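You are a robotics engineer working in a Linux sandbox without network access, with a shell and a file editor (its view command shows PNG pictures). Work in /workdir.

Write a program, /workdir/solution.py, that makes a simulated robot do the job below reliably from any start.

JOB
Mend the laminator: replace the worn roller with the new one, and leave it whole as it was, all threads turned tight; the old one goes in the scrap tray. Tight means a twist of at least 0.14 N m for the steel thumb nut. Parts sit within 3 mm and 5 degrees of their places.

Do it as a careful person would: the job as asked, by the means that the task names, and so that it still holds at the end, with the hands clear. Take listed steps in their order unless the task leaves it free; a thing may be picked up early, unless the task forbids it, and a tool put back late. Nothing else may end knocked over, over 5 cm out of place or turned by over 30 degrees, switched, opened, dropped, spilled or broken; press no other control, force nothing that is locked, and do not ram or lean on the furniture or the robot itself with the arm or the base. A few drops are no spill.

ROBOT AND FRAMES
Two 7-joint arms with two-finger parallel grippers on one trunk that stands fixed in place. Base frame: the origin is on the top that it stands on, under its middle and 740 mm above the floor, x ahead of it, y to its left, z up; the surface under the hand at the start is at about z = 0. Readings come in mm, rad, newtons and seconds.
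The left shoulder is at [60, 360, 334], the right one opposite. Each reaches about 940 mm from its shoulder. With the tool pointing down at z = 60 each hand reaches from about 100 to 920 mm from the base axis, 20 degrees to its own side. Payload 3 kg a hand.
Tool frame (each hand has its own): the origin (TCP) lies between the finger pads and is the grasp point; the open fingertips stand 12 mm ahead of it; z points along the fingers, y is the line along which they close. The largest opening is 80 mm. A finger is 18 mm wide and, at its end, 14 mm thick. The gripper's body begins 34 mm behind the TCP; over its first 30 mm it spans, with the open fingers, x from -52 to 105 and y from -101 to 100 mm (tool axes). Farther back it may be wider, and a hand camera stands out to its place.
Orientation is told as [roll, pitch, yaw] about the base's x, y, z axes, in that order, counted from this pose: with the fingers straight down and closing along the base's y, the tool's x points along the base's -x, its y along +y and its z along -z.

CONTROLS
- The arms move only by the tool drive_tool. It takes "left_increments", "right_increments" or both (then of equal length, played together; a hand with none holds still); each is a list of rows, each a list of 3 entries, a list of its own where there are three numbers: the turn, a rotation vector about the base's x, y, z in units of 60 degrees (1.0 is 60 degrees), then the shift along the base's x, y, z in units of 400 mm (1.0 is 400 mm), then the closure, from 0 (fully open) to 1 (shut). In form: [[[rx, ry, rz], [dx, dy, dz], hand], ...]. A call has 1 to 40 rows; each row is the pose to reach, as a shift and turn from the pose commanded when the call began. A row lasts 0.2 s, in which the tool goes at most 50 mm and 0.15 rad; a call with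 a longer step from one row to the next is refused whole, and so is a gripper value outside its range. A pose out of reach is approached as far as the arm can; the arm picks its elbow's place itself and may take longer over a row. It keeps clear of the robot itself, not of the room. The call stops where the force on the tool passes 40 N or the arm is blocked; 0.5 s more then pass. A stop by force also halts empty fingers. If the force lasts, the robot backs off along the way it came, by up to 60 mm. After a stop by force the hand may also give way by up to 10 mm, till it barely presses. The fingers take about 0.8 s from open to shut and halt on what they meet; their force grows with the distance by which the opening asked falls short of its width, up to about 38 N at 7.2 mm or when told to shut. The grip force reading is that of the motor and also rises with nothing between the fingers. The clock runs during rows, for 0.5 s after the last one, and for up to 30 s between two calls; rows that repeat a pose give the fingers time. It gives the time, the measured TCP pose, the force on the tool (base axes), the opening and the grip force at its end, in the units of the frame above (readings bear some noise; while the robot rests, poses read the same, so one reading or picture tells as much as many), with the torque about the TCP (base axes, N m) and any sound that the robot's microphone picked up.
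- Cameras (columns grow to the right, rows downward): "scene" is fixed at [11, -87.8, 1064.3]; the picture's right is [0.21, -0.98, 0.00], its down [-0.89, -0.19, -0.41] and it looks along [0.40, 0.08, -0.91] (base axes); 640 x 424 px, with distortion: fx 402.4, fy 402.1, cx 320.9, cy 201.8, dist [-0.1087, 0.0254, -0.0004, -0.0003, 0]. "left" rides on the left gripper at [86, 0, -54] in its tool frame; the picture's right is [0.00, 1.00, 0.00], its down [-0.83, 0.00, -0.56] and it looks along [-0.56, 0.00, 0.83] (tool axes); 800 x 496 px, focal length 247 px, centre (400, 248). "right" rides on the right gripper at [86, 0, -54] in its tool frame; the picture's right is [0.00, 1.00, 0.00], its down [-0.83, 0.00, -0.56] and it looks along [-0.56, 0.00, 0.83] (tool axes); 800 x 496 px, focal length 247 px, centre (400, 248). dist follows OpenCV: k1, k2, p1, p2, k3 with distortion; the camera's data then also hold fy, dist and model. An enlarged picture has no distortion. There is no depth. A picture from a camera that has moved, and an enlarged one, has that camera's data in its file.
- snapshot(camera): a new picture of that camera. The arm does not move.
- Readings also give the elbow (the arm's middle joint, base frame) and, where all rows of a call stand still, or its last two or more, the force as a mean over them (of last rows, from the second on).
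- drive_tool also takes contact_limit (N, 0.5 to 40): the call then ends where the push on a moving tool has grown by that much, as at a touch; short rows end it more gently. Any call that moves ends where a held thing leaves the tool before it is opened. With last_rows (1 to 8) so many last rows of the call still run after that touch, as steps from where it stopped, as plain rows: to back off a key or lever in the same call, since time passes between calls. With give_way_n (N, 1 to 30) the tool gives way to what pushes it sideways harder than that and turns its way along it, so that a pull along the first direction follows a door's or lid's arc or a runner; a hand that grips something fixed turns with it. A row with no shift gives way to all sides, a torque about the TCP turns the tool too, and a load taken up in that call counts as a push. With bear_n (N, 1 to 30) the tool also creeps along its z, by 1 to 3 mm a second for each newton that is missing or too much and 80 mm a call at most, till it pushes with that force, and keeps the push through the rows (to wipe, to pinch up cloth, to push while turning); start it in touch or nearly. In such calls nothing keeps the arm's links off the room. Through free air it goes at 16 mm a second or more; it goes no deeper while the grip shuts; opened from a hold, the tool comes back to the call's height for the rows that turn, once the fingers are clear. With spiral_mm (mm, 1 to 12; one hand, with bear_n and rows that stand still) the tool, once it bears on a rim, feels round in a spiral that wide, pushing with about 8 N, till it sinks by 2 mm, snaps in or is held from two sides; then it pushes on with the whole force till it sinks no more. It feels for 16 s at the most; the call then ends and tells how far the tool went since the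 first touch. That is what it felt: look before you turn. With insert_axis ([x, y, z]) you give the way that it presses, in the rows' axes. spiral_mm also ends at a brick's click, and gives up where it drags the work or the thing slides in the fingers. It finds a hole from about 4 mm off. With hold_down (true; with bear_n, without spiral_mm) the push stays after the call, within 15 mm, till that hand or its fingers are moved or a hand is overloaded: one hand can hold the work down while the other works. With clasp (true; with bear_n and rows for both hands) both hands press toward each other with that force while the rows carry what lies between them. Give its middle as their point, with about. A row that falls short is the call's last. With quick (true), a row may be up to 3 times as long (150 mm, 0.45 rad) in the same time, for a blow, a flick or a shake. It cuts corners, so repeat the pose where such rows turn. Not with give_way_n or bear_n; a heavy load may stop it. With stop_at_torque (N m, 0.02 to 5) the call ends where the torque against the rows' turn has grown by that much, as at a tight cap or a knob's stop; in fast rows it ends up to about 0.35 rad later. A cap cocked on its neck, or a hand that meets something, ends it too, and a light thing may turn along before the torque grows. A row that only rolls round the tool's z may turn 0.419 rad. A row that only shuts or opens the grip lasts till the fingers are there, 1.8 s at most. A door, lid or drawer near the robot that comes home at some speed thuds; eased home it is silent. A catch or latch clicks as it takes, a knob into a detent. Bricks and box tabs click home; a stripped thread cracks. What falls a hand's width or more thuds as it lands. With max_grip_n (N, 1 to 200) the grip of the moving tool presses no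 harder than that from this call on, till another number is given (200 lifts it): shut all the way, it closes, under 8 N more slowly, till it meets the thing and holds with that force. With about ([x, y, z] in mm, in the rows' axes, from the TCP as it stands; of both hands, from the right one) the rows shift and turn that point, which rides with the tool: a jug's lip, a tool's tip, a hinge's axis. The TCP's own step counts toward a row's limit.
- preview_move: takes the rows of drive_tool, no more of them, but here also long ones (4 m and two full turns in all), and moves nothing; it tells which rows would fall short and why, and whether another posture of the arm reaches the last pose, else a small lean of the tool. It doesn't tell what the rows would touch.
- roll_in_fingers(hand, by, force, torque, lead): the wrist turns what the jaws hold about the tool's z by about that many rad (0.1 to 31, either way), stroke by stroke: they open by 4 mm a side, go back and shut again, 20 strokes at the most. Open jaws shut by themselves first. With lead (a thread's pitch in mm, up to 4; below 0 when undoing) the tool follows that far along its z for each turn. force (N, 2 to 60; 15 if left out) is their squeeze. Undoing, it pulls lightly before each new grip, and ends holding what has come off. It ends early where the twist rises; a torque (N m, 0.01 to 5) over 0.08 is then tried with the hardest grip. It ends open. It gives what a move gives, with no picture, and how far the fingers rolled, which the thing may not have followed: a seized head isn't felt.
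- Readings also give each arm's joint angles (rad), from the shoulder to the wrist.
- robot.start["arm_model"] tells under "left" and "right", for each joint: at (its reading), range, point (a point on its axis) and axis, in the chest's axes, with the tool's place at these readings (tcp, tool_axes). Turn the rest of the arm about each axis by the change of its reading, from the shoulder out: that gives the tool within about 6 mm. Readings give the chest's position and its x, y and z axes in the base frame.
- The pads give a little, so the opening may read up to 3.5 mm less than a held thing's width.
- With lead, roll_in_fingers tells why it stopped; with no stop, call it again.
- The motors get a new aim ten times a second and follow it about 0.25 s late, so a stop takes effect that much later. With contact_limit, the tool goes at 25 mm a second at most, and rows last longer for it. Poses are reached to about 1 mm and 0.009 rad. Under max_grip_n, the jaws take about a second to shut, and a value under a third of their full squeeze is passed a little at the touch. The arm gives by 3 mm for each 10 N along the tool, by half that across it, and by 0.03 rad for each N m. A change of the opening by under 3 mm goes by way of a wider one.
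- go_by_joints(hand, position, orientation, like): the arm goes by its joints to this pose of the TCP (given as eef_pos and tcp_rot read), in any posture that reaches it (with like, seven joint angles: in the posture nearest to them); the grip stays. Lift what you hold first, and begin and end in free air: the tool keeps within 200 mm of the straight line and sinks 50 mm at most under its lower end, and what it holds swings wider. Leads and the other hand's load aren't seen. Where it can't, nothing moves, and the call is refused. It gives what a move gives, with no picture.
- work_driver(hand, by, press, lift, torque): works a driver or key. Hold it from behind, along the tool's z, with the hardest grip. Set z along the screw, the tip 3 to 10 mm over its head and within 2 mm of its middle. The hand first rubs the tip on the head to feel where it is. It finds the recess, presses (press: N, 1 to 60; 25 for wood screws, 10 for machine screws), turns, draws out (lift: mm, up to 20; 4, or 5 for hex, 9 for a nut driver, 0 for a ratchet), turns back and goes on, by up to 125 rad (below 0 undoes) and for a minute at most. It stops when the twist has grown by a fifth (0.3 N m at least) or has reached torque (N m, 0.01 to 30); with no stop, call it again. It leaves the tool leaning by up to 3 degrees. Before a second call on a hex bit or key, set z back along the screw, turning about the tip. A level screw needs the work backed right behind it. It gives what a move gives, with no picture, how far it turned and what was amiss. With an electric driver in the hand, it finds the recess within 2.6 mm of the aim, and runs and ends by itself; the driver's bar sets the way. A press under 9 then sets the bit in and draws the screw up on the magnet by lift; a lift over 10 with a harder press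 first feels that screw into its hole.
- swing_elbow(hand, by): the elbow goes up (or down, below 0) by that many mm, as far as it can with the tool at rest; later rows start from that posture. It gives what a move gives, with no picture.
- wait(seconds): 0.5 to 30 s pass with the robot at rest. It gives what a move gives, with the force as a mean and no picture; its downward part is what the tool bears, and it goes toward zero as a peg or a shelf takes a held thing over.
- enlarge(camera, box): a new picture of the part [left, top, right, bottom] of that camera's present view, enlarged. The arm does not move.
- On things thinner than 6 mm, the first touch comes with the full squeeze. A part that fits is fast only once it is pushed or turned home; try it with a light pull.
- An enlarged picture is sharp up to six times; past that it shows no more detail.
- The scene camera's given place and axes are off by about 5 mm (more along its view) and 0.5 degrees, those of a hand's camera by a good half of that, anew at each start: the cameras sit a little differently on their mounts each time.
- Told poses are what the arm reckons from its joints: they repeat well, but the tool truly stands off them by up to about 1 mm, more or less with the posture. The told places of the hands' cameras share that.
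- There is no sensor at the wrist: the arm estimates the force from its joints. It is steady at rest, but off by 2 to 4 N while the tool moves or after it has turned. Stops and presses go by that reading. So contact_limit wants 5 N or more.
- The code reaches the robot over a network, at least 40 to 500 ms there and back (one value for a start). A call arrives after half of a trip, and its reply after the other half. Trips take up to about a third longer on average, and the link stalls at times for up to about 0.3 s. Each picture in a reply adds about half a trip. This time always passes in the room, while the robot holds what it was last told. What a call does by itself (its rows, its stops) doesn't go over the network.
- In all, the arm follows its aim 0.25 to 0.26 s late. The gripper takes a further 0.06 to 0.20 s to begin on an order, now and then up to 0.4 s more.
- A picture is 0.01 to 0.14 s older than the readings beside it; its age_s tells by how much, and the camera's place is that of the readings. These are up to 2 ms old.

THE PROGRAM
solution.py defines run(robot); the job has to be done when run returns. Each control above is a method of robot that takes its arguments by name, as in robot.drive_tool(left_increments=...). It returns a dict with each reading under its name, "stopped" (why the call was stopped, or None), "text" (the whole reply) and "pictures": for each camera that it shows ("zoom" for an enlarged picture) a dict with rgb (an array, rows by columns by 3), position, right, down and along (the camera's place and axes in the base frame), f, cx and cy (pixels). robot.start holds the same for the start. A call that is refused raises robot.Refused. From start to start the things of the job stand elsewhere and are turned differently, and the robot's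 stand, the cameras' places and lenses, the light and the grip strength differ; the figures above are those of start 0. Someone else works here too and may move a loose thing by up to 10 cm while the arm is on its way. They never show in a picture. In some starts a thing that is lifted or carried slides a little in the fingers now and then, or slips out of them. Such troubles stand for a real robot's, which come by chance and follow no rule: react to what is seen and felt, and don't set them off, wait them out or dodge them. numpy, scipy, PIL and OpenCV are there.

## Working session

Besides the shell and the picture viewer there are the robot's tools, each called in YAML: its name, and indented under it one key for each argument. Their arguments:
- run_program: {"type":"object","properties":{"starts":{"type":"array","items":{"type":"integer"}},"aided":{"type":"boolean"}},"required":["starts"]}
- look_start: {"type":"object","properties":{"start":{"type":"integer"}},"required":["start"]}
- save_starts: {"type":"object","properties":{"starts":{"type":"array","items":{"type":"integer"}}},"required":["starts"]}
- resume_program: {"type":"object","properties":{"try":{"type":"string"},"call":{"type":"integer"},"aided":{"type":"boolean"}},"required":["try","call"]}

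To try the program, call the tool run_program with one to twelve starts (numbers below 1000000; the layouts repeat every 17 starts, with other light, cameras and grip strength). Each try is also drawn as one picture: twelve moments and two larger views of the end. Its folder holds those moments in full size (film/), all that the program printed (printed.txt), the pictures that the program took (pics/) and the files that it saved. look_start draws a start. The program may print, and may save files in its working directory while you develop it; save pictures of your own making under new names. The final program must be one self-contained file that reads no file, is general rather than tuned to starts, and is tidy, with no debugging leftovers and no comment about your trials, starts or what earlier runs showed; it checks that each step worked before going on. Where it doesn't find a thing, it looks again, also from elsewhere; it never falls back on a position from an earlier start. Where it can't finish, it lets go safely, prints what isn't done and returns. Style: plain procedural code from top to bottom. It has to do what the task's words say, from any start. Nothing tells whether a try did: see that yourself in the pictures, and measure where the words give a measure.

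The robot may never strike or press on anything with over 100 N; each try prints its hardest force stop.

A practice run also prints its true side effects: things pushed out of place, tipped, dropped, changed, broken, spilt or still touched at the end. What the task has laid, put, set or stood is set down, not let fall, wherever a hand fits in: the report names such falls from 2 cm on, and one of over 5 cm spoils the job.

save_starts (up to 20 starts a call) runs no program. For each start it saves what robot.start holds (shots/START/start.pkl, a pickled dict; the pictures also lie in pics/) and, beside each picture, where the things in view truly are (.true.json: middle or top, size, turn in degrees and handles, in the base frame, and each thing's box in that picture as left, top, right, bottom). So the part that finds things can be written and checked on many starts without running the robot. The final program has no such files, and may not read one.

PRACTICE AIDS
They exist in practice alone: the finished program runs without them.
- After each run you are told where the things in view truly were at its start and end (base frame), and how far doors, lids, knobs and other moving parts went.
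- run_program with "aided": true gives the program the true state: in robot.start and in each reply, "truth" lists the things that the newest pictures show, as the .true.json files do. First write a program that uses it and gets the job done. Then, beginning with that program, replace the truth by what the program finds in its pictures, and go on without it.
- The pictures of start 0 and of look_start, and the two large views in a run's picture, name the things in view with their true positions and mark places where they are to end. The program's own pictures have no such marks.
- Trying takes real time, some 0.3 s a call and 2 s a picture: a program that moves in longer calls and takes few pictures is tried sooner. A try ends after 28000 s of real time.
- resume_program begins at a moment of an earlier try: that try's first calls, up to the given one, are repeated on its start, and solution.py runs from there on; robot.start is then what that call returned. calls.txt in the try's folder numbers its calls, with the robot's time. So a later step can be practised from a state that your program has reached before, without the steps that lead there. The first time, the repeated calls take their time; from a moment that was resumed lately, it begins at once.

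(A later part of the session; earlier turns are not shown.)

```bash
cd /workdir; cat src/see.py
```

```text
# ---------------------------------------------------------------- seeing

def disc(radius, z, n=48):
    a = np.linspace(0, 2 * np.pi, n, endpoint=False)
    return np.c_[radius * np.cos(a), radius * np.sin(a), np.full(n, z)]


def block(length, width, height, bevel):
    corners = np.array([[x, y, z] for x in (-1, 1) for y in (-1, 1) for z in (-1, 1)])
    return np.concatenate([corners * (np.divide([length, width, height], 2) - bevel * (1 - face)) for face in np.eye(3)])


def nut_parts(quarters):
    head, collar = np.r_[disc(15.1, -2.9), disc(15.2, 7.9), disc(14.7, 8.5)], np.r_[disc(9, -8.5), disc(9, -2.9)]
    parts = [(head, ANY), (disc(15, 8.4), ANY), (disc(4.1, 8.2), DARK),
             (collar, ANY), (disc(15, -2.8), ANY), (disc(8.8, -8.4), ANY), (disc(4.1, -8.2), DARK)]
    return [(corners @ rot_y(quarters * np.pi / 2), tint) for corners, tint in parts]


def roller_parts(tint):
    rubber = np.r_[disc(17, -59.5, 36), disc(17, 59.5, 36)][:, [2, 0, 1]]
    return [(rubber, tint)] + [(block(14, 38, 38, 1) + [x, 0, 0], DARK) for x in (-75, 75)]


# A picture's tones are the logarithms of red / green, blue / green and brightness, less those of the bench.
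# A kind of thing has a size, a patch of telling tones to search for, and convex parts (corners, and the tint that
# is stronger inside than outside, or None for any edge) whose outlines give its exact pose. Its plain grip is a
# shift towards the camera, a height over its middle and a lean; other_grips add a tilt and serve in cramped places.
# It goes into its seat from entry mm above, pressed with press N. NUTS are a nut upright, on its rim and on its head.
BLUE, YELLOW, RED, DARK, ANY = np.array([[0, 1, 0], [0.3, -1, 0], [1, 0, 0], [0, 0, -1], [0, 0, 0]], float)
NUT = dict(size=(30, 30, 17), patch=(28, 28), tones=lambda r, b, v: (b - r < -0.11) & (np.abs(r) < 0.35) & (v > -0.9),
           parts=nut_parts(0), quarters=0, turns=12, opening=48, widths=(26, 32), entry=9, press=6,
           grip=(0, 6.5, 0, 0), other_grips=[(0, 8, lean, 0) for lean in (-0.55, -0.25, 0.15, 0.3, 0.6, 0.85)])
NUTS = (NUT,
        dict(NUT, size=(17, 30, 30), parts=nut_parts(1), quarters=1, turns=1, widths=(13, 34), grip=(8.5, 2.5, -0.6, 0),
             other_grips=[(0, 2.5, lean, 0) for lean in (-0.55, -0.25, 0, 0.3, 0.6, 0.85)]),
        dict(NUT, parts=nut_parts(2), quarters=2, grip=(2.5, 8.5, -0.6, 0),
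             other_grips=[(0, 8, lean, 0) for lean in (-0.25, 0, 0.3, 0.6, 0.85)]))
BAR = dict(size=(226, 26, 14), patch=(226, 28), tones=lambda r, b, v: (b > 0.18) & (b - r > 0.15),
           parts=[(block(226, 26, 14, 1), BLUE)] + [(disc(5, 7, 32) + [x, 0, 0], -BLUE) for x in (-98, 98)],
           turns=2, opening=48, widths=(22.7, 28.7), entry=31, press=8, grip=(10, 7.4, 0, 0),
           other_grips=[(shift, 9, lean, 0) for shift in (-102, -70, -35, 0, 35, 70, 102) for lean in (-0.4, 0, 0.45, 0.9)])
ROLLER = dict(size=(164, 38, 38), patch=(122, 34), tones=lambda r, b, v: (r > 0.5) & (b < -0.3 - 0.3 * r),
              parts=roller_parts(YELLOW), turns=2, opening=50, widths=(30.3, 36.3), entry=37, press=10, grip=(0, 3, 0.14, 0),
              other_grips=[(shift, 3 + 15 * abs(tilt), lean, tilt) for shift in (-45, -20, 0, 20, 45)
                           for lean in (-0.3, 0.14, 0.5, 0.8) for tilt in (-0.28, 0, 0.28)])
WORN = dict(ROLLER, tones=lambda r, b, v: (r > 0.2) & (r < 0.6) & (b < -0.2) & (b > -0.55), parts=roller_parts(ANY))
TRAY = dict(size=(230, 120, 35), patch=(230, 120), tones=lambda r, b, v: (r > 0.45) & (b > -0.3 - 0.15 * r),
            parts=[(block(230, 120, 35, 3), RED)], turns=2)
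MACHINE = dict(BAR, size=(250, 100, 14), patch=(160, 28), parts=BAR['parts'][:1] + [
    (corners + [x, 0, 15.5], tint) for corners, tint in NUT['parts'] for x in (-98, 98)])
FRAME_BOXES = [(0, (268, 104, 10)), (0, (134, 34, 57))] + [
    (side * x, size) for x, size in ((89.5, (46, 68, 90)), (98, (8, 8, 121))) for side in (-1, 1)]
NUT_TOPS = np.array([[98, 0, 24], [-98, 0, 24]], float)
FINGER = np.array([[x, y, z] for x in (-12, 12) for y, z in ((-1.5, 14), (16, 14), (-1.5, -12), (38, -34), (4, -34))])

# A pose's support is the share of its outlines that lie on edges in the picture; over SURE it is beyond doubt.
SURE = 0.74

# How far a pose may well be off, along (mm) and about (rad) the thing's own axes.
LEVEL = np.array([20, 20, 0.01, 1e-4, 1e-4, 0.2])
FREE = np.array([30, 30, 30, 0.2, 0.3, 0.3])
LOOSE = np.array([5, 3, 4, 0.02, 0.1, 0.05])
PLUMB = np.array([0.4, 0.4, 4, 1e-4, 1e-4, 1e-4])


def as_view(picture, hand, past_load=True):
    """A hand camera's picture as tones, with the camera's corrected place and axes, and what the hand leaves open."""
    arm = S[hand]
    axes = np.array([picture[k] for k in ('right', 'down', 'along')], float).T
    light = np.log(cv2.GaussianBlur(picture['rgb'].astype(np.float32), (0, 0), 0.8) + 10)
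    tones = light @ np.array([[1, 0, 1 / 3], [-1, -1, 1 / 3], [0, 1, 1 / 3]], np.float32) - arm['bench_tones']
    view = remounted(dict(eye=np.array(picture['position'], float), axes=axes, f=picture['f'], tones=tones, hand=hand,
                          centre=np.array([picture['cx'], picture['cy']], float)), arm['mount'])
    view['open'] = np.zeros(tones.shape[:2], np.uint8)
    view['open'][3:int(np.clip(project(view, arm['p'] + arm['R'] @ [22, 0, -33])[0][1], 3, len(tones) - 3)), 3:-3] = 1
    covers = [(FINGER + [0, arm['width'] / 2, 0]) * [1, side, 1] for side in (-1, 1)]
    if past_load and arm['holds'] is not None:
        covers += [arm['offset'] + 1.05 * corners @ arm['axes'].T for corners, _ in arm['holds']['kind']['parts']]
    for corners in covers:
        pixels = project(view, arm['p'] + corners @ arm['R'].T)[0]
        cv2.fillConvexPoly(view['open'], cv2.convexHull(pixels.round().astype(np.int32)), 0)
    return view


def remounted(view, error):
    return dict(view, eye=view['eye'] + view['axes'] @ error[:3], axes=view['axes'] @ turn(error[3:]))


def project(view, points):
    """Pixels of points, and the pixels per mm there."""
    d = (points - view['eye']) @ view['axes']
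    scale = view['f'] / np.maximum(d[..., 2], 5)
    return view['centre'] + d[..., :2] * scale[..., None], scale


def in_sight(view, pixels):
    """Inside the picture and not behind the gripper."""
    return ndimage.map_coordinates(view['open'], [pixels[..., 1], pixels[..., 0]], order=0) > 0


def tones_at(view, pixels):
    return cv2.remap(view['tones'], pixels.astype(np.float32), None, cv2.INTER_LINEAR, borderMode=cv2.BORDER_REPLICATE)


def specks(tones):
    """Where small greyish things stand out from the bench round them."""
    levels = (tones * [160, 160, 60] + 128).clip(0, 255).astype(np.uint8)
    around = cv2.medianBlur(levels, 25) - 128.0
    return ((norm(levels - 128.0 - around) > 12) & (np.abs(tones[..., 0]) < 0.35) & (tones[..., 1] - tones[..., 0] < 0.05)
            & (np.abs(around[..., 1] - around[..., 0]) < 18))


def search(view, kind, z, weights):
    """The best match for a kind of thing whose middle is at height z, over the map's cells that have a weight."""
    grain, half = CELL / 3, np.array(kind['patch']) / 2
    wanted = np.argwhere(weights > 0)
    if not len(wanted):
        return 0.0, None, None
    low, high = np.maximum(wanted.min(0) - int(half[0] / CELL) - 4, 0), wanted.max(0) + int(half[0] / CELL) + 5
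    weights = np.kron(weights[low[0]:high[0], low[1]:high[1]], np.ones((3, 3)))
    x, y = (np.indices(weights.shape) - 1) * grain
    points = MAP[low[0], low[1]] + np.stack([x, y, 0 * x + z], -1)
    pixels = project(view, points + kind['size'][2] / 4 * UP)[0]
    tones = tones_at(view, pixels)
    match = specks(tones) if kind is NUTS[1] else kind['tones'](*np.moveaxis(tones, -1, 0))
    match = np.where(in_sight(view, pixels), match, np.float32(0.2))
    side = np.arange(-int((half[0] + 40) / grain), int((half[0] + 40) / grain) + 1) * grain
    around = np.stack(np.meshgrid(side, side, indexing='ij'), -1)
    best = (-1.0, None, None)
    for yaw in np.radians(np.arange(0, 180, 4) if half[0] > half[1] else [0]):
        out = (np.abs(around @ rot_z(yaw)[:2, :2]) - half).max(-1)
        patch, border = out < 0, (out > 9) & (out < 20)
        score = weights * cv2.filter2D(match, -1, patch / patch.sum() - border / border.sum(), borderType=cv2.BORDER_CONSTANT)
        if score.max() > best[0]:
            spots = points[score > score.max() - 0.003]
            best = (score.max(), spots[len(spots) // 2], rot_z(yaw))
    return best


def outline(view, corners, p, R):
    """Points round the outline of a convex part (in the thing's own axes), their pixels and outward normals."""
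    pixels = project(view, p + corners @ R.T)[0]
    ring = cv2.convexHull(pixels.astype(np.float32), returnPoints=False)[:, 0]
    ahead = np.roll(ring, -1)
    normals = (pixels[ahead] - pixels[ring])[:, ::-1] * [1, -1]
    normals *= (np.sign((normals * (pixels[ring] - pixels.mean(0))).sum(1)) / (norm(normals) + 1e-9))[:, None]
    n = 1 + (norm(corners[ahead] - corners[ring]) / 2.5).astype(int)
    side = np.repeat(np.arange(len(n)), n)
    t = ((np.arange(n.sum()) - (n.cumsum() - n)[side] + 0.5) / n[side])[:, None]
    points = (1 - t) * corners[ring[side]] + t * corners[ahead[side]]
    return points, project(view, p + points @ R.T)[0], normals[side]


def visible_outlines(view, parts, p, R):
    """Points, pixels, normals, tints and weights of the parts' outlines, where no gripper or other part hides them."""
    eye, rows = (view['eye'] - p) @ R, []
    lines = [outline(view, corners, p, R) + (corners.min(0), corners.max(0)) for corners, _ in parts]
    for (points, pixels, normals, low, high), (_, tint) in zip(lines, parts):
        seen = in_sight(view, pixels)
        for _, border, outward, start, end in lines:
            if (end - start).min() > 1 and ((start > high - 0.5) & (eye > start) | (end < low + 0.5) & (eye < end)).any():
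                seen &= (pixels @ outward.T - (border * outward).sum(1)).max(1) > 1.5
        rows.append(np.c_[points, pixels, normals, np.tile(np.r_[tint, 1 / np.sqrt(seen.sum() + 1)], (len(seen), 1))][seen])
    return np.split(np.concatenate(rows), [3, 5, 7, 10], 1)


def contrast(view, pixels, across, tints):
    step = tones_at(view, pixels - across) - tones_at(view, pixels + across)
    return np.where(tints.any(-1), (step * tints).sum(-1), norm(step * [2, 2, 1]))


def slide_into_place(view, parts, p, R, reach):
    """The level shift of up to reach mm that lays the outlines best on the picture's edges."""
    steps = np.linspace(-reach, reach, 25)
    shifts = np.stack(np.meshgrid(steps, steps, [0.0]), -1).reshape(-1, 3)
    points, _, normals, tints, weights = visible_outlines(view, parts, p, R)
    if not len(points):
        return p
    pixels, scale = project(view, p + points @ R.T + shifts[:, None])
    edge = contrast(view, pixels, normals * np.maximum(1.2, scale * reach / 12)[..., None], tints)
    return p + shifts[(np.clip(edge, 0, 0.25) @ weights[:, 0] - 0.002 * norm(shifts)).argmax()]


def fit(view, parts, p, R, slack, reach=8.0):
    """The pose that lays the parts' outlines on the picture's edges, and the share of them that lie on one."""
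    start, change, t = slide_into_place(view, parts, p, R, reach), np.zeros(6), np.linspace(-1, 1, 33)
    for span in (4.0, 2.5, 1.5, 1.0, 0.7):
        place, axes = start + R @ change[:3], R @ turn(change[3:])
        points, pixels, normals, tints, _ = visible_outlines(view, parts, place, axes)
        if len(points) < 20:
            return p, R, 0.0
        reaches = span * project(view, place + points @ axes.T)[1][:, None]
        wide, across = np.maximum(reaches, 2.5) * normals, np.maximum(reaches / 10, 1.2) * normals
        edge = contrast(view, pixels[:, None] + t[:, None] * wide[:, None], across[:, None], tints[:, None])
        best = t[(edge * (1 - 0.4 * t ** 2)).argmax(1)]
        edges, pulls = pixels + best[:, None] * wide, normals / np.maximum(reaches / 5, 0.6)
        crosswise, lengthwise = contrast(view, edges[None], np.array([across, across[:, ::-1] * [1, -1]]), ANY)
        sharp = (edge.max(1) > 0.05 + np.median(edge, 1).clip(0) / 2) & (np.abs(best) < 1) & (lengthwise < 0.8 * crosswise)

        def misses(c):
            return ((project(view, start + R @ c[:3] + points @ (R @ turn(c[3:])).T)[0] - edges) * pulls).sum(1)[sharp]

        change = least_squares(lambda c: np.r_[np.arcsinh(misses(c)), c / slack], change, x_scale=slack, max_nfev=15).x
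    return start + R @ change[:3], R @ turn(change[3:]), (np.abs(misses(change)) < 3).sum() / len(points)


def best_fit(view, parts, guesses, slack, reach=8.0):
    return max((fit(view, parts, p, R, slack, reach) for p, R in guesses), key=lambda found: found[2])


def look(robot, hand, past_load=True):
    return as_view(note(robot.snapshot(camera=hand))['pictures'][hand], hand, past_load)


def enlarged(robot, view, p, radius):
    """An enlarged view of a ball round p, or the same view if that would gain little."""
    (pixel, scale), size = project(view, p), np.array(view['open'].shape[::-1])
    factor = min(6, 3 / scale, size[1] / (2 * radius * scale))
    if factor < 1.5:
        return view
    corner = np.clip(pixel - size / factor / 2, 0, size - size / factor)
    box = np.r_[corner, corner + size / factor].astype(int).tolist()
    return as_view(robot.enlarge(camera=view['hand'], box=box)['pictures']['zoom'], view['hand'])
```

```bash
cd /workdir; cat src/survey.py
```

```text
# ---------------------------------------------------------------- getting to know the bench

def gap_to(thing, points):
    """Level distance from points to the ground that a thing covers, below 0 inside."""
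    out = np.abs((points - thing['p']) @ level(thing['R']))[..., :2] - np.divide(thing['kind']['size'][:2], 2)
    return norm(np.maximum(out, 0)) + np.minimum(out.max(-1), 0)


def lying():
    return [thing for thing in S['things'] if not thing['seated'] and thing['p'] is not None]


def park(robot, hand):
    """Raise the hand to where its camera overlooks the bench."""
    place = np.array([400, 330 * np.sign(S[hand]['shoulder'][1]), 520])
    if norm(S[hand]['p'] - place) > 10:
        travel(robot, hand, [(place, tool_axes(0, 0.55), None, 0)])


def rest_height(kind, p):
    """Height of the middle of a thing that lies level at p, on the bench or in the tray."""
    return kind['size'][2] / 2 + 4 * (kind is not TRAY and S['tray']['p'] is not None and gap_to(S['tray'], p) < 0)


def towards(view, p, z):
    """The point at height z on the line of sight through p."""
    return view['eye'] + (p - view['eye']) * (z - view['eye'][2]) / (p[2] - view['eye'][2])


def open_bench(view, thing):
    """The map's cells where only this thing may lie, and that nothing tall hides from a view."""
    rays = [(MAP + (view['eye'] - MAP) * z / view['eye'][2], z) for z in np.arange(0, min(280, view['eye'][2]), 20)]
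    others = [S['frame']] + [other for other in lying() if other is not thing and other['kind'] is not TRAY]
    return np.all([read_map(S['heights'], ray) <= z for ray, z in rays] + [gap_to(other, MAP) > 8 for other in others], 0)


def glimpses(views, thing, radius):
    """Views and rough poses that show the thing's tones: first on open bench, then on top of other things."""
    kind, weights = thing['kind'], 1.0 * S['bench']
    low = last = kind['size'][2] / 2
    if thing['p'] is not None:
        far, last = norm((MAP - thing['p'])[..., :2]), thing['p'][2]
        weights *= (far < radius) * (1 - 0.15 * np.minimum(far / 150, 1))
    dull = last < low + 5 and (kind is WORN or 'quarters' in kind)
    clear = [open_bench(view, thing) if dull else 1 for view in views]
    on_top, anywhere = [gap_to(S['frame'], MAP) < 20] * len(views), [1] * len(views)
    untried = [weights.copy() for _ in views]
    plain, faint = NUTS[:2] if 'quarters' in kind else (kind, kind)
    for looks, z, where in ((kind, last, clear), (plain, low + 108, on_top), (faint, low, clear), (plain, low, clear),
                            (faint, low, clear), (plain, low, anywhere), (plain, low + 90, on_top),
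                            (plain, low + 35, anywhere), (faint, low, anywhere)):
        found = [search(view, looks, z, left * cells) for view, left, cells in zip(views, untried, where)]
        for k in np.argsort([-score for score, _, _ in found]):
            score, p, R = found[k]
            if score > 0.2:
                untried[k] *= norm((MAP - p)[..., :2]) > 24
                log('glimpse', thing['name'], views[k]['hand'], 'score %.2f' % score, p, np.degrees(heading(R[:, 0])).round())  # DEBUG
                yield views[k], p, R


def hunches(views, thing):
    """Views and places to look at first for a nut, which is easily missed: where it was, and a stud beside that."""
    if 'quarters' in thing['kind'] and thing['p'] is not None:
        studs = [top - 2 * UP for top in S['frame']['p'] + NUT_TOPS @ S['frame']['R'].T if norm((top - thing['p'])[:2]) < 50]
        for p in studs + [thing['p']]:
            view = min(views, key=lambda v: norm(v['eye'] - p))
            if in_sight(view, project(view, p[None])[0])[0]:
                yield view, p, thing['R']


def level_guesses(view, thing, p, R):
    """Ways in which a thing seen towards p may lie level on the bench: (kind, place, axes)."""
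    guesses = [(kind, towards(view, p, rest_height(kind, p)), R @ rot_z(k * np.pi / 6))
               for kind in (NUTS if 'quarters' in thing['kind'] else [thing['kind']])
               for k in range(12 if kind.get('turns') == 1 else 1)]
    if thing['p'] is not None and norm(thing['p'] - p) < 60 and lies_level(thing):
        guesses.insert(0, (thing['kind'], thing['p'], thing['R']))
    return guesses


def odd_guesses(view, thing, p, R):
    """Ways in which a thing seen towards p may lie on other things or lean on them."""
    kind = thing['kind']
    guesses = [(kind, thing['p'], thing['R'])] if thing['p'] is not None and norm(thing['p'] - p) < 60 else []
    if 'quarters' in kind:
        return guesses + [(NUTS[quarters], p, rot_z(2 * np.pi * k / count) @ rot_y(pitch)) for quarters, pitch, count in
                          ((0, 0, 1), (0, -0.6, 6), (1, 0, 10), (2, 0.6, 6), (2, 0, 1)) for k in range(count)]
    heights = kind['size'][2] / 2 + np.arange(0, min(121, view['eye'][2] - 60), 40)
    ones, others = ([towards(view, p + x * R[:, 0], z) for z in heights] for x in np.array([-0.5, 0.5]) * kind['size'][0])
    return guesses + [(kind, (a + b) / 2, rot_z(heading(b - a)) @ rot_y(-np.arcsin((b - a)[2] / norm(b - a))))
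                      for a in ones for b in others]


def best_guess(view, guesses, slack):
    """Fit all guesses, and give the support, kind and pose of the one that explains most edges."""
    found = [(kind,) + fit(view, kind['parts'], p, R, slack, 12) for kind, p, R in guesses]
    kind, p, R, support = max(found, key=lambda f: (f[3] - 0.5) * len(visible_outlines(view, f[0]['parts'], *f[1:3])[0])
                              if 'quarters' in f[0] else f[3])
    if 'quarters' not in kind:
        return support, kind, p, level(R) @ rot_y(-np.arcsin(R[2, 0]))
    axis = R @ rot_y(-kind['quarters'] * np.pi / 2)[:, 2]
    angle = np.arccos(np.clip(axis[2], -1, 1))
    quarters = round(angle / (np.pi / 2))
    pitch = quarters * np.pi / 2 - angle
    pitch *= abs(pitch) > 0.15
    return support, NUTS[quarters], p, rot_z(heading(-axis)) @ rot_y(pitch) if pitch or quarters == 1 else S['frame']['R']


def best_pose(view, thing, p, R):
    """Support, kind and pose for a thing glimpsed towards p; poses that clutter easily mimics count for less."""
    best = best_guess(view, level_guesses(view, thing, p, R), LEVEL)
    log('level', thing['name'], 'support %.2f' % best[0], best[1].get('quarters'), best[2], np.degrees(heading(best[3][:, 0])).round(1), truth_of(thing['name']))  # DEBUG
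    support, kind, place, axes = best
    if support < 0.8 and kind is not TRAY:
        odd = best_guess(view, odd_guesses(view, thing, p, R), FREE)
        log('odd', thing['name'], 'support %.2f' % odd[0], odd[1].get('quarters'), odd[2], np.degrees([heading(odd[3][:, 0]), np.arcsin(odd[3][2, 0])]).round(1))  # DEBUG
        if odd[0] - 0.08 > support and -6 < odd[2][2] - odd[1]['size'][2] / 2 < 135:
            support, kind, place, axes = odd[0] - 0.08, *odd[1:]
    cluttered = kind is NUTS[1] and read_map(1.0 * open_bench(view, thing), place[None])[0] < 0.5
    return support - 0.08 * cluttered, kind, place, axes


def lies_level(thing):
    return abs(thing['R'][2, 0]) < 0.05 and thing['p'][2] < thing['kind']['size'][2] / 2 + 5


def spot(robot, views, thing, radius=2000, least=0.6):
    """Find a loose thing in the views, within radius of where it was; tells whether that worked."""
    alike = [other for other in S['things'] if other is not thing and other['p'] is not None
             and other['kind']['patch'] == thing['kind']['patch']]
    best = None
    for view, p, R in chain(hunches(views, thing), glimpses(views, thing, radius)):
        view = enlarged(robot, view, p, max(thing['kind']['size']) / 2 + 30)
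        support, kind, p, R = best_pose(view, thing, p, R)
        if support > least and all(norm(towards(view, p, other['p'][2]) - other['p']) > 16 or
                                   abs(p[2] - other['p'][2]) > 25 for other in alike):
            least, best = support, (view, kind, p, R)
            if support > SURE:
                break
    if best is None:
        log('no spot', thing['name'], truth_of(thing['name']))  # DEBUG
        return False
    view, kind, p, R = best
    reverse = kind['turns'] == 2 and R[:, 0] @ thing['R'][:, 0] < 0
    thing.update(kind=kind, p=p, R=R @ rot_z(np.pi * reverse))
    for nut in [thing] + alike if kind is NUT and p[2] > 100 else []:
        stud = S['frame']['p'] + S['frame']['R'] @ nut['seat'] + 6 * UP
        if not nut['seated'] and not thing['seated'] and norm(towards(view, p, stud[2]) - stud) < 8:
            thing['seat'], nut['seat'] = nut['seat'], thing['seat']
            thing.update(seated=True, p=stud)
    return True


def seems_unmoved(views, thing):
    for _, p, R in glimpses(views, thing, 200):
        return norm(p - thing['p']) < 10 and ('quarters' in thing['kind'] or abs(R[:, 0] @ thing['R'][:, 0]) > 0.995)


def find(robot, thing):
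    """Bring all loose things up to date from the parked cameras, and look from elsewhere if this one is missing."""
    views = [look(robot, hand) for hand in HANDS]
    for other in lying():
        if other is not thing and not seems_unmoved(views, other):
            spot(robot, views, other, 200, SURE)
    middle = S['frame']['p'] if thing['p'] is None else thing['p']
    places = [middle * [1, 1, 0] + [x, y, 330] for x, y in ((0, 0), (-120, 150), (-120, -150), (60, 300), (60, -300))]
    for least in (SURE if 'quarters' in thing['kind'] else 0.6, 0.55):
        if thing['seated'] or spot(robot, views, thing, least=least):
            return
        for place in places + [np.array([200.0, y, 330]) for y in (0, 560, -560)]:
            hand = min(HANDS, key=lambda h: abs(norm(place - S[h]['shoulder']) - 480))
            goals = [(place, tool_axes(yaw, 0.45), None, 0) for yaw in np.arange(6) * np.pi / 3]
            if np.isfinite(least_cost(hand, goals)):
                travel(robot, hand, goals)
                found = spot(robot, [look(robot, hand)], thing, least=least)
                park(robot, hand)
                if found:
                    return
    raise Trouble('the %s is not to be seen' % thing['name'])


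def map_bench(views):
    """Mark the bench and its bare parts."""
    bare = np.zeros(MAP_X.shape, bool)
    for view in views:
        pixels = project(view, MAP)[0]
        r, b, _ = np.moveaxis(tones_at(view, pixels), -1, 0)
        bare |= in_sight(view, pixels) & (np.abs(b - r) < 0.11) & (np.abs(r) < 0.15)
    patches, count = ndimage.label(ndimage.binary_opening(ndimage.binary_closing(bare), iterations=2))
    bare = patches == 1 + np.bincount(patches.ravel(), minlength=count + 2)[1:].argmax()
    if bare.sum() * CELL ** 2 < 2e5:
        raise Trouble('the bench is not in sight')
    S['edges'] = back, right, left = np.percentile(MAP_X[bare], 99.5), *np.percentile(MAP_Y[bare], [0.3, 99.7])
    S['bare'], S['bench'] = bare, (MAP_X > -60) & (MAP_X < back) & (MAP_Y > right) & (MAP_Y < left)
    for hand in HANDS:
        S['bench'] &= norm((MAP - S[hand]['shoulder'])[..., :2]) > 100


def map_heights():
    """Give heights to the leaflet that leans behind the laminator, to what lies beyond the bench and to the laminator."""
    frame, (back, right, left) = S['frame'], S['edges']
    heights = np.select([(MAP_X > back) | (MAP_Y < right), MAP_Y > left], [900.0, 300.0], POST_FOOT)
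    tall = S['bench'] & ~S['bare'] & (MAP_X > frame['p'][0] + 55)
    for thing in lying():
        tall &= gap_to(thing, MAP) > 25
    patches, count = ndimage.label(ndimage.binary_opening(tall, iterations=3))
    if count:
        leaflet = patches == 1 + np.bincount(patches.ravel())[1:].argmax()
        depths = [MAP @ rot_z(yaw)[:, 0] for yaw in np.radians(np.arange(-40, 41))]
        depth = max((d - d[leaflet].min() for d in depths), key=lambda d: (d[leaflet] < 16).sum())
        S['bench'] &= ~leaflet
        leaflet = ndimage.binary_dilation(leaflet, iterations=2)
        heights[leaflet] = np.maximum(heights, np.clip(2.5 * (depth + 8), 0, 275))[leaflet]
    along, across = np.abs(np.moveaxis((MAP - frame['p']) @ frame['R'], -1, 0))[:2]
    S['heights'] = np.maximum(heights, np.select([along > 122, across < 18, (across < 41) & (along > 62)], [0, 125, 90], 0))
    S['room'], S['surroundings'] = distances(S['heights']), distances(heights)


def map_all(robot, frame):
    """With the laminator at this pose, map the bench and the things on it from the parked cameras."""
    S['frame'], views = frame, [look(robot, hand) for hand in HANDS]
    map_bench(views)
    for thing in S['things']:
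        if thing['seated']:
            thing.update(p=frame['p'] + frame['R'] @ thing['seat'], R=frame['R'])
        else:
            spot(robot, views, thing)
    map_heights()


def survey(robot):
    """Park both hands, find the laminator and make a first map."""
    S['room'] = distances(np.select([(MAP_X > 780) | (np.abs(MAP_Y) > 660), MAP_X > 300], [900, 270], 130))
    for hand in sorted(HANDS, key=lambda h: -abs(S[h]['p'][1])):
        glide(robot, hand, S[hand]['p'] + 40 * UP, step=40)
        park(robot, hand)
    for hand in HANDS:
        view = look(robot, hand)
        near = MAP[(MAP_X[:, 0] > 150) & (MAP_X[:, 0] < 450)][:, np.abs(MAP_Y[0]) < 450]
        S[hand]['bench_tones'] = np.median(tones_at(view, project(view, near)[0]), (0, 1))
    for _ in range(3):
        views = [look(robot, hand) for hand in HANDS]
        map_bench(views)
        (score, p, R), view = max(((search(v, MACHINE, 101, 1.0 * S['bench']), v) for v in views), key=lambda m: m[0][0])
        p, R, support = fit(view, MACHINE['parts'], p, R, LEVEL, 24)
        if score > 0.5 and support > 0.5:
            break
    else:
        raise Trouble('the laminator is not to be seen')
    map_all(robot, dict(kind=MACHINE, p=p, R=level(R)))


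def nut_pixels(view):
    """Where the tops of the two seated nuts are in a view; NaN for one that is not seen well."""
    frame = S['frame']
    guesses = [(frame['p'] + z * UP, frame['R']) for z in (0, -6, 6, -12, 12)]
    p, R, _ = best_fit(view, MACHINE['parts'], guesses, LEVEL + [0, 0, 8, 0, 0, 0], 24)
    fits = [fit(view, NUT['parts'], top - 8.5 * UP, R, LEVEL + [0, 0, 4, 0, 0, 0]) for top in p + NUT_TOPS @ R.T]
    return [project(view, q + 8.5 * UP)[0] * (1 if support > 0.75 else np.nan) for q, _, support in fits]


def fit_mount(views, nuts):
    """The camera's error on its mount, the laminator's pose and the count of nuts' pixels that agree with them."""
    p, R = S['frame']['p'], S['frame']['R']
    scale = np.array([3, 3, 6, 0.005, 0.005, 0.005, 20, 20, 0.05])

    def offsets(c):
        tops = p + [c[6], c[7], 0] + NUT_TOPS @ (R @ rot_z(c[8])).T
        return np.array([project(remounted(view, c[:6]), tops)[0] for view in views]) - nuts

    c = least_squares(lambda c: np.r_[np.arcsinh(np.nan_to_num(offsets(c)).ravel() / 0.5), c / scale],
                      np.zeros(9), x_scale=scale).x
    log('mount', c, 'res', norm(offsets(c)).ravel())  # DEBUG
    return c[:6], dict(kind=MACHINE, p=p + [c[6], c[7], 0], R=R @ rot_z(c[8])), (norm(offsets(c)) < 2).sum()


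def calibrate(robot, hand):
    """Look at the two nuts from four sides, to learn how the camera sits and where this arm meets the laminator."""
    frame, views = S['frame'], []
    away = (frame['p'] - S[hand]['shoulder']) * [1, 1, 0]
    for height, first in ((114, 45), (135, 30), (160, 60)):
        place = frame['p'] + height * UP + away * max(0, 360 / norm(away) - 1)
        goals = [(place, frame['R'] @ tool_axes(np.radians(first + 90 * k)), None, 0) for k in range(4)]
        while np.isfinite(least_cost(hand, goals)):
            goals.pop(travel(robot, hand, goals))
            views.append(look(robot, hand))
        if len(views) > 2:
            mount, seen, agreeing = fit_mount(views, np.array([nut_pixels(view) for view in views]))
            if agreeing >= 6:
                S[hand].update(mount=mount, frame=seen)
                log('MOUNT', hand, [a.tolist() for a in (mount, S[hand]['bench_tones'], seen['p'], seen['R'])])  # DEBUG
                return park(robot, hand)
    raise Trouble('the %s camera does not see the nuts well' % hand)
```

```bash
cd /workdir; cat src/task.py
```

```text
# ---------------------------------------------------------------- grips and places

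def seat_pose(hand, thing):
    frame = S[hand]['frame']
    return frame['p'] + frame['R'] @ thing['seat'], frame['R']


def hover_over(p):
    return np.array([p[0], p[1], p[2] + 72 if p[2] < 40 and gap_to(S['frame'], p) > 75 else 174])


def cramp(thing, p, R):
    """A cost for the fingers, or the hand's body, coming near other things at a pose in which they hold the thing."""
    frame, half = S['frame'], thing['kind']['opening'] / 2
    if norm(p - frame['p'] - frame['R'] @ thing['seat']) < 22:
        return 0.0
    own = np.r_[HAND_BALLS[:-2], [[0, side * y, z, r] for y, z, r in ((half + 7, 3, 9), (half + 17, -20, 15)) for side in (-1, 1)]]
    middles = p + own[:, :3] @ R.T
    boxes = [dict(kind=dict(size=size), p=frame['p'] * [1, 1, 0] + frame['R'] @ [x, 0, size[2] / 2], R=frame['R'])
             for x, size in FRAME_BOXES]
    gaps = read_map(S['surroundings'], middles)
    for box in boxes + [other for other in S['things'] if other is not thing and other['p'] is not None]:
        beside = gap_to(box, middles)
        above = middles[:, 2] - box['p'][2] - box['kind']['size'][2] / 2
        gaps = np.minimum(gaps, np.hypot(beside if box['kind'] is TRAY else beside.clip(0), above.clip(0)))
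    gaps -= own[:, 3]
    body, fingers = gaps[:-4].min(), gaps[-4:].min()
    blocked = sum(norm(p - q) < 10 and R[:, 2] @ axes[:, 2] > 0.98 and abs(R[:, 1] @ axes[:, 1]) > 0.96 for q, axes in S['blocked'])
    return np.inf if body < 0 else 15 * blocked + 0.04 * max(0, 18 - body) ** 2 + min(40, 0.4 * max(0, 8 - fingers) ** 2)


def grip_pose(p, R, grip):
    shift, height, lean, tilt = grip
    return p + R @ turn([tilt, 0, 0]) @ [-shift, 0, height], R @ tool_axes(0, lean, tilt)


def grip_goals(thing, p, R, any_grip):
    """Goals over a thing lying at this pose from which it can be gripped, and for each its turn and its grip."""
    kind, goals, used = thing['kind'], [], []
    for grip in [kind['grip']] + any_grip * kind['other_grips']:
        oddness = np.abs(np.subtract(grip, kind['grip'])) @ [0.08, 0, 8, 0] + 10 * ('quarters' in kind and grip != kind['grip'])
        turns = 12 if 'quarters' in kind and grip != kind['grip'] else kind['turns']
        for yaw in 2 * np.pi * np.arange(turns) / turns:
            tcp, axes = grip_pose(p, R @ rot_z(yaw), grip)
            askew = kind is NUTS[1] and 3 * abs(np.sin(yaw)) + 9 * abs(np.sin(2 * yaw))
            cost = oddness + askew + 14 * abs(axes[2, 1]) + cramp(thing, tcp, axes)
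            if cost < (55 if any_grip else 25):
                goals.append((hover_over(tcp), axes, tcp, cost))
                used.append((yaw, grip))
    return goals, used


def plain_cost(hand, thing, poses):
    return least_cost(hand, [goal for p, R, *_ in poses for goal in grip_goals(thing, p, R, False)[0]])


def free_poses(thing, start, hands):
    """Poses with costs for the thing on bare bench, near start and in easy reach of these hands."""
    kind = thing['kind']
    half = max(kind['size']) / 2 - 15
    free = S['bare'] & S['bench'] & (MAP_X > 90) & (S['heights'] == 0)
    for other in [S['frame']] + [other for other in lying() if other is not thing]:
        free &= gap_to(other, MAP) > 0
    space = CELL * ndimage.distance_transform_edt(free)
    reach = [norm((MAP - S[hand]['shoulder'])[..., :2]) for hand in hands]
    base = norm((MAP - start)[..., :2]) / 100 + sum((np.maximum(0, np.abs(r - 490) - 110) / 35) ** 2 for r in reach)
    turnings = [rot_z(k * np.pi / 6) for k in range(12 // kind['turns'])]
    gaps = np.array([read_map(space, MAP + np.linspace(-half, half, 5)[:, None, None, None] * R[:, 0]).min(0) for R in turnings])
    costs, poses = np.where(gaps > 45, base + (np.maximum(0, 120 - gaps) / 25) ** 2, np.inf), []
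    while len(poses) < 10 + 7 * len(turnings) and np.isfinite(costs.min()):
        k, i, j = np.unravel_index(costs.argmin(), costs.shape)
        poses.append((MAP[i, j] + kind['size'][2] / 2 * UP, turnings[k], costs[k, i, j]))
        costs[k, norm(MAP - MAP[i, j]) < 70] = np.inf
    return [(p, R, cost - poses[0][2]) for p, R, cost in poses]


def tray_poses():
    p, R = S['tray']['p'] * [1, 1, 0] + 23 * UP, S['tray']['R']
    return [(p + R @ [x, y, 16 * abs(roll)], R @ turn([roll, 0, 0]), 0.08 * abs(y) + 5 * abs(roll))
            for y, roll in ((0, 0), (12, 0), (-12, 0), (10, -0.25), (-10, 0.25)) for x in (-15, 15)]


# ---------------------------------------------------------------- taking and putting

def move_to(robot, hand, p, R=None, **options):
    """Glide to a pose, and make sure of having arrived."""
    reply = glide(robot, hand, p, R, **options)
    if 'left the tool' in (reply['stopped'] or '') or norm(S[hand]['p'] - p) > 3.5:
        raise Trouble('the %s hand fell short: %s' % (hand, reply['stopped']))


def holding(hand, thing):
    least, most = thing['kind']['widths']
    return S[hand]['closure'] == 1 and least < S[hand]['width'] < most


def take_up(hand, thing, p, R):
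    """Note that the hand holds the thing, which is at this pose."""
    arm, (length, _, height) = S[hand], thing['kind']['size']
    offset, axes = (p - arm['p']) @ arm['R'], arm['R'].T @ R
    line = offset + np.linspace(-1, 1, 5)[:, None] * (length / 2 - 15) * axes[:, 0]
    arm.update(holds=thing, offset=offset, axes=axes, load=np.c_[line, np.full(5, 9 + height / 2)])
    thing.update(seated=False, p=p, R=level(R))


def look_in_hand(robot, hand):
    """See how the held thing sits in the fingers now; tells whether that worked."""
    arm = S[hand]
    thing, view = arm['holds'], look(robot, hand, past_load=False)
    if arm['width'] < 8:
        raise Trouble('the %s has left the fingers' % thing['name'])
    small = 'quarters' in thing['kind']
    for angles in [[0]] if small else [[0], [-0.08, 0.08, -0.17, 0.17]]:
        guesses = [(arm['p'] + arm['R'] @ rot_y(a) @ arm['offset'] - sunk * UP, arm['R'] @ rot_y(a) @ arm['axes'])
                   for sunk in ((0, 3, 6, 9, -3) if small else (0, 6)) for a in angles]
        p, R, support = best_fit(view, thing['kind']['parts'], guesses, *((PLUMB, 1) if small else (LOOSE, 6)))
        log('in hand', thing['name'], 'support %.2f' % support, p, 'moved', (p - arm['p']) @ arm['R'] - arm['offset'], np.degrees(turn_of(arm['R'].T @ R @ arm['axes'].T)), truth_of(thing['name']))  # DEBUG
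        if support > 0.7 and holding(hand, thing):
            take_up(hand, thing, p, R)
            return True
    return False


def centre_on_stud(robot, hand, nut):
    """Set the open fingers upright round a nut on its stud; gives the nut's height over its seat."""
    p, R = seat_pose(hand, nut)
    seen, _, support = best_fit(look(robot, hand), NUT['parts'], [(p + z * UP, R) for z in (0, 3, 6, 9)], PLUMB, 0.5)
    log('on stud', 'support %.2f' % support, seen - p, S[hand]['p'] - p, truth_of('nut'))  # DEBUG
    if support < 0.65:
        nut['seated'] = False
        raise Trouble('the %s is not on its stud' % nut['name'])
    nut['p'] = np.r_[p[:2], seen[2]]
    S[hand]['closure'] = 1 - NUT['opening'] / 80
    glide(robot, hand, *grip_pose(nut['p'], level(-S[hand]['R']), NUT['grip']))
    return seen[2] - p[2]


def roll(robot, hand, way, **options):
    """Turn a nut on its stud, down (way 1) or up (-1); gives the reason for stopping early."""
    reply = note(robot.roll_in_fingers(hand=hand, by=31 * way, force=20, lead=1.25 * way, **options))
    log('roll', hand, S[hand]['p'], S[hand]['width'], reply.get('fingers rolled'), reply['stopped'], reply['clock'])  # DEBUG
    return reply['stopped'] or ''


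def unscrew(robot, hand, nut):
    """Turn a nut up till it comes off, or is seen to stand at the end of the thread."""
    centre_on_stud(robot, hand, nut)
    for call in range(6):
        stopped = roll(robot, hand, -1)
        if 'come off' in stopped or (centre_on_stud(robot, hand, nut) > 6.8 and (stopped or call > 2)):
            return
    raise Trouble('the %s does not follow the turning' % nut['name'])


def come_to_grip(robot, hand, thing, any_grip):
    """Bring the open fingers down round a thing, watching that it stays where it is; gives the grip."""
    for _ in range(5):
        if thing['seated']:
            thing['p'], thing['R'] = seat_pose(hand, thing)
        before = dict(thing)
        goals, used = grip_goals(thing, thing['p'], thing['R'], any_grip)
        yaw, grip = used[travel(robot, hand, goals)]
        if not thing['seated'] and not spot(robot, [look(robot, hand)], thing, 130):
            raise Trouble('the %s is not where it was' % thing['name'])
        if thing['kind']['turns'] > 2 and thing['R'][:, 2] @ before['R'][:, 2] > 0.98:
            thing['R'] = before['R']
        if thing['kind'] is before['kind'] and thing['seated'] == before['seated'] and stayed(thing, before):
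            break
    else:
        raise Trouble('the %s does not lie still' % thing['name'])
    p, R = grip_pose(thing['p'], thing['R'] @ rot_z(yaw), grip)
    S[hand]['closure'] = 1 - thing['kind']['opening'] / 80
    move_to(robot, hand, hover_over(p), R)
    glide(robot, hand, p, R, step=10, contact_limit=12)
    if norm(S[hand]['p'] - p) > (3.5 if grip == thing['kind']['grip'] else 5.5):
        S['blocked'] += [] if thing['seated'] else [(p, R)]
        raise Trouble('the fingers did not get down round the %s' % thing['name'])
    if not thing['seated']:
        slack = LEVEL if lies_level(thing) else LOOSE
        seen, _, support = fit(look(robot, hand), thing['kind']['parts'], thing['p'], thing['R'], slack, 6)
        log('at grip', thing['name'], 'support %.2f' % support, seen, seen - thing['p'], truth_of(thing['name']))  # DEBUG
        if support < 0.45 or norm(seen - thing['p']) > 5:
            raise Trouble('the %s is not between the fingers' % thing['name'])
    return grip


def stayed(thing, before):
    return norm(thing['p'] - before['p']) < 10 and thing['R'][:, 0] @ before['R'][:, 0] > 0.995


def pick_up(robot, hand, thing, any_grip):
    """Take a thing and lift it; tells whether that was with its plain grip."""
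    arm = S[hand]
    grip = come_to_grip(robot, hand, thing, any_grip)
    offset = (thing['p'] - arm['p']) @ arm['R'] * [1, 0, 1]
    axes = tool_axes(0, *grip[2:]).T if thing['kind']['turns'] > 2 else arm['R'].T @ thing['R']
    if thing['kind'] is NUT and thing['seated']:
        unscrew(robot, hand, thing)
    jaws(robot, hand, 0, max_grip_n=200)
    if not holding(hand, thing):
        raise Trouble('the fingers did not get the %s' % thing['name'])
    top = hover_over(arm['p'])
    move_to(robot, hand, arm['p'] + 8 * UP, step=4, contact_limit=15)
    take_up(hand, thing, arm['p'] + arm['R'] @ offset, arm['R'] @ axes)
    chaos(robot, hand, 'lift')  # DEBUG
    move_to(robot, hand, top, step=8)
    chaos(robot, hand, 'top')  # DEBUG
    return grip == thing['kind']['grip']


def tool_for(hand, p, R):
    """The tool's pose that gives the held thing this pose."""
    axes = R @ S[hand]['axes'].T
    return p - axes @ S[hand]['offset'], axes


def carry_over(robot, hand, poses, reversing=0):
    """Carry the held thing over one of these poses with costs, turned any way that looks the same; gives the one chosen."""
    thing = S[hand]['holds']
    turns = thing['kind']['turns']
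    poses = [(p, R @ rot_z(2 * np.pi * k / turns), cost + reversing * k) for p, R, cost in poses for k in range(turns)]
    tools = [tool_for(hand, p, R) for p, R, _ in poses]
    goals = [(hover_over(p), R, p, cramp(thing, p, R) + pose[2]) for (p, R), pose in zip(tools, poses)]
    chosen = poses[travel(robot, hand, goals)][:2]
    chaos(robot, hand, 'over')  # DEBUG
    return chosen


def release(robot, hand, p, R):
    """Open the fingers round a thing that now rests at this pose."""
    thing = S[hand]['holds']
    thing.update(p=p, R=level(R))
    S[hand]['holds'] = None
    jaws(robot, hand, thing['kind']['opening'])


def rise(robot, hand):
    p = S[hand]['p']
    glide(robot, hand, np.maximum(p, hover_over(p)), step=15)
    if S[hand]['holds'] is None:
        jaws(robot, hand, 80)


def lay_down(robot, hand, p, R):
    """Set the held thing down from over this pose, and see that it lies there."""
    thing = S[hand]['holds']
    seen = look_in_hand(robot, hand)
    tcp, axes = tool_for(hand, p, R)
    move_to(robot, hand, hover_over(tcp), axes)
    glide(robot, hand, tcp - 0.5 * UP, axes, step=8, contact_limit=8)
    if S[hand]['width'] < 8 or norm(S[hand]['p'] - tcp) > (8 if seen else 20):
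        raise Trouble('the %s was not brought down' % thing['name'])
    release(robot, hand, p, R)
    rise(robot, hand)
    if not spot(robot, [look(robot, hand)], thing, 130):
        raise Trouble('the %s is not where it was set down' % thing['name'])


def put_on_bench(robot, hand, taker):
    """Lay the held thing on bare bench, where the taker can get it with its plain grip."""
    thing = S[hand]['holds']
    poses = free_poses(thing, S[hand]['p'], {hand, taker})
    p, R = carry_over(robot, hand, [(p, R, cost + min(25, plain_cost(taker, thing, [(p, R)]))) for p, R, cost in poses])
    try:
        lay_down(robot, hand, p, R)
    except Trouble:
        S['bare'] &= norm((MAP - p)[..., :2]) > 30
        raise


def on_bench(thing):
    """Whether the thing lies the right way up on the bench itself."""
    return (not thing['seated'] and lies_level(thing) and not thing['kind'].get('quarters')
            and gap_to(S['tray'], thing['p']) > 0 and gap_to(S['frame'], thing['p']) > 0)


def put_in_tray(robot, hand):
    thing, tray = S[hand]['holds'], S['tray']
    for _ in range(4):
        before = dict(tray)
        p, R = carry_over(robot, hand, tray_poses())
        if not spot(robot, [look(robot, hand)], tray, 150):
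            raise Trouble('the tray is not where it was')
        if stayed(tray, before):
            break
    else:
        raise Trouble('the tray does not stand still')
    lay_down(robot, hand, p, R)
    if not in_tray(thing):
        raise Trouble('the %s is not inside the tray' % thing['name'])


def in_tray(thing):
    ends = thing['p'] + np.outer([-75, 75], thing['R'][:, 0])
    return not thing['seated'] and gap_to(S['tray'], ends).max() < -10 and ends[:, 2].max() < 38


def put_in_seat(robot, hand):
    """Feel the held thing down into its seat in the laminator, and let go of it there."""
    arm, thing = S[hand], S[hand]['holds']
    kind, (p, R) = thing['kind'], seat_pose(hand, thing)
    p, R = carry_over(robot, hand, [(p + 7.5 * (kind is NUT) * UP, R, 0)], 6 * (kind is BAR))
    for spiral in (5, 7, 9):
        if not look_in_hand(robot, hand):
            raise Trouble('the %s sits askew in the fingers' % thing['name'])
        tcp, axes = tool_for(hand, p, R)
        move_to(robot, hand, hover_over(tcp), axes)
        move_to(robot, hand, tcp + kind['entry'] * UP, axes, step=10, contact_limit=12)
        reply = note(robot.drive_tool(**{hand + '_increments': [[[0, 0, 0], [0, 0, 0], 1]] * 5},
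                                      bear_n=kind['press'], spiral_mm=spiral, insert_axis=[0, 0, -1]))
        log('feel', thing['name'], arm['p'] - tcp, arm['force'], arm['width'], [v for k, v in reply.items() if 'spiral' in k or 'felt' in k], reply['stopped'], reply['clock'])  # DEBUG
        if holding(hand, thing) and -5.5 < arm['p'][2] - tcp[2] < 2.5:
            release(robot, hand, arm['p'] + arm['R'] @ arm['offset'], R)
            thing['seated'] = True
            return
        move_to(robot, hand, hover_over(arm['p']), step=8)
    raise Trouble('the %s does not go into its seat' % thing['name'])


def screw_down(robot, hand, nut):
    """Turn a nut that rests on its stud down and tight, and measure the twist that it stands."""
    arm = S[hand]
    for _ in range(6):
        if centre_on_stud(robot, hand, nut) < 9.5 and 'torque asked' in roll(robot, hand, 1, torque=0.25):
            break
    else:
        raise Trouble('the %s does not get tight' % nut['name'])
    jaws(robot, hand, 0, max_grip_n=200)
    resting = note(robot.wait(seconds=0.5))[hand + '_wrist_torque'][2]
    for _ in range(3):
        glide(robot, hand, R=rot_z(-0.05) @ arm['R'])
        twist = note(robot.wait(seconds=0.5))[hand + '_wrist_torque'][2] - resting
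        log('twist', resting, twist, arm['p'])  # DEBUG
        if twist > 0.3:
            break
    jaws(robot, hand, NUT['opening'])
    if twist < 0.2:
        raise Trouble('the %s stands a twist of only %.2f N m' % (nut['name'], twist))


def seen_seated(robot, hand, thing):
    """Look down on the thing's seat, and tell whether it is in there."""
    p, R = seat_pose(hand, thing)
    seen, axes, support = fit(look(robot, hand), thing['kind']['parts'], p, R, *((PLUMB, 1) if thing['kind'] is NUT else (LOOSE, 4)))
    log('seated?', thing['name'], 'support %.2f' % support, seen - p, np.degrees(turn_of(R.T @ axes)), truth_of(thing['name']))  # DEBUG
    return support > 0.5 and norm(seen - p) < 4.5 and (thing['kind'] is NUT or axes[:, 0] @ R[:, 0] > 0.997)


# ---------------------------------------------------------------- the job

def choose_hands(thing, target):
    """The hand to take the thing, the hand that reaches its target best, and whether it must be laid down between."""
    here, there = {}, {}
    for hand in HANDS:
        pose = seat_pose(hand, thing) if thing['seated'] else (thing['p'], thing['R'])
        goals = [] if target == 'bench' else tray_poses() if target == 'tray' else [seat_pose(hand, thing)]
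        upright = dict(thing, kind=NUT) if 'quarters' in thing['kind'] else thing
        here[hand] = S[hand]['mishaps'] + plain_cost(hand, thing, [pose])
        there[hand] = S[hand]['mishaps'] + plain_cost(hand, upright, goals) if goals else 0
    hand, taker = min(HANDS, key=lambda h: here[h] + there[h]), min(HANDS, key=there.get)
    log('STEP', thing['name'], target, A(*here.values()), A(*there.values()), hand)  # DEBUG
    relay = here[hand] > 25 + S[hand]['mishaps'] or there[hand] > there[taker] + 12 or not (thing['seated'] or on_bench(thing))
    if relay and not thing['seated']:
        goals = grip_goals(thing, thing['p'], thing['R'], True)[0]
        hand = min(HANDS, key=lambda h: S[h]['mishaps'] + least_cost(h, goals))
    elif relay:
        hand = min(HANDS, key=here.get)
    return hand, hand if target == 'bench' else taker, relay


def attempt(robot, thing, target):
    """One go at bringing a thing to the 'bench', the 'tray' or its 'seat'; tells whether it is there now."""
    if S['tray']['p'] is None:
        find(robot, S['tray'])
    find(robot, thing)
    if (target == 'bench' and on_bench(thing)) or (target == 'tray' and in_tray(thing)):
        return True
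    hand, taker, relay = choose_hands(thing, target)
    S[hand]['mishaps'] += 3
    plain = pick_up(robot, hand, thing, relay and not thing['seated'])
    quarters = thing['kind'].get('quarters')
    if quarters and plain:
        thing['kind'] = NUTS[quarters - 1]
        S[hand]['axes'] = S[hand]['axes'] @ rot_y(-1.5)
    if relay or quarters or target == 'bench':
        put_on_bench(robot, hand, taker)
    elif target == 'tray':
        put_in_tray(robot, hand)
    else:
        put_in_seat(robot, hand)
        if thing['kind'] is NUT:
            screw_down(robot, hand, thing)
        rise(robot, hand)
        if not seen_seated(robot, hand, thing):
            thing['seated'] = thing['kind'] is NUT
            raise Trouble('the %s does not sit in its place' % thing['name'])
    S[hand]['mishaps'] -= 3
    return on_bench(thing) if target == 'bench' else in_tray(thing) if target == 'tray' else thing['seated']


def let_go(robot, hand):
    """Lower the held thing straight down till it rests, and open the fingers."""
    arm = S[hand]
    glide(robot, hand, arm['p'] * [1, 1, 0] + 12 * UP, step=10, contact_limit=8)
    release(robot, hand, arm['p'] + arm['R'] @ arm['offset'], arm['R'] @ arm['axes'])
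    rise(robot, hand)


def clear_hands(robot):
    """Set down what a hand still holds, and park both."""
    note(robot.wait(seconds=0.5))
    for hand in HANDS:
        arm = S[hand]
        for tries_left in (4, 3, 2, 1, 0):
            if arm['holds'] is not None and arm['width'] < 8:
                arm['holds']['p'] = arm['p'] * [1, 1, 0] + arm['holds']['kind']['size'][2] / 2 * UP
                arm['holds'] = None
            if arm['holds'] is not None and tries_left < 2:
                let_go(robot, hand)
            if arm['holds'] is None and arm['closure'] == 1:
                jaws(robot, hand, arm['width'] + 18)
            if arm['p'][2] < hover_over(arm['p'])[2] - 5 and (arm['closure'] or clearance(hand, arm['q'][None])[0] < 4):
                rise(robot, hand)
            try:
                if arm['holds'] is not None:
                    put_on_bench(robot, hand, hand)
                if arm['closure']:
                    jaws(robot, hand, 80)
                park(robot, hand)
                break
            except Trouble as trouble:
                print('While clearing the hands:', trouble)


def bring(robot, thing, target):
    """Go on trying till the thing is at its target, with both hands parked."""
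    S['blocked'], troubles = [], 0
    for hand in HANDS:
        S[hand]['mishaps'] = 0
    for _ in range(20):
        dump(robot, thing, target)  # DEBUG
        try:
            done = attempt(robot, thing, target)
        except Trouble as trouble:
            print('Trying again:', trouble)
            log('TROUBLE', trouble, truth_now(robot))  # DEBUG
            done, troubles = False, troubles + 1
        clear_hands(robot)
        if done:
            return
        if troubles > 8:
            break
    raise Trouble('the %s could not be brought to the %s' % (thing['name'], target))


def new_thing(name, kind, seat=None, seated=False):
    return dict(name=name, kind=kind, seat=seat, seated=seated, p=None, R=np.eye(3))


def run(robot):
    robot = spy(robot)  # DEBUG
    read_arms(robot.start)
    S['tray'] = new_thing('tray', TRAY)
    new, worn = new_thing('new roller', ROLLER, -26 * UP), new_thing('worn roller', WORN, -26 * UP, True)
    bar = new_thing('bar', BAR, 0 * UP, True)
    nuts = [new_thing(name, NUT, top - 8.5 * UP, True) for name, top in zip(('first nut', 'second nut'), NUT_TOPS)]
    S['things'] = [S['tray'], new, worn, bar] + nuts
    steps = [(nuts[0], 'bench'), (nuts[1], 'bench'), (bar, 'bench'), (worn, 'tray'),
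             (new, 'seat'), (bar, 'seat'), (nuts[0], 'seat'), (nuts[1], 'seat'), (worn, 'tray')]
    try:
        survey(robot)
        for hand in HANDS:
            calibrate(robot, hand)
        map_all(robot, S['left']['frame'])
        while steps:
            bring(robot, *steps[0])
            steps.pop(0)
        print('Done.')
    except Trouble as trouble:
        print('Stopped: %s. Not done: %s.' % (trouble, ', '.join('%s to the %s' % (t['name'], to) for t, to in steps)))
        clear_hands(robot)
```

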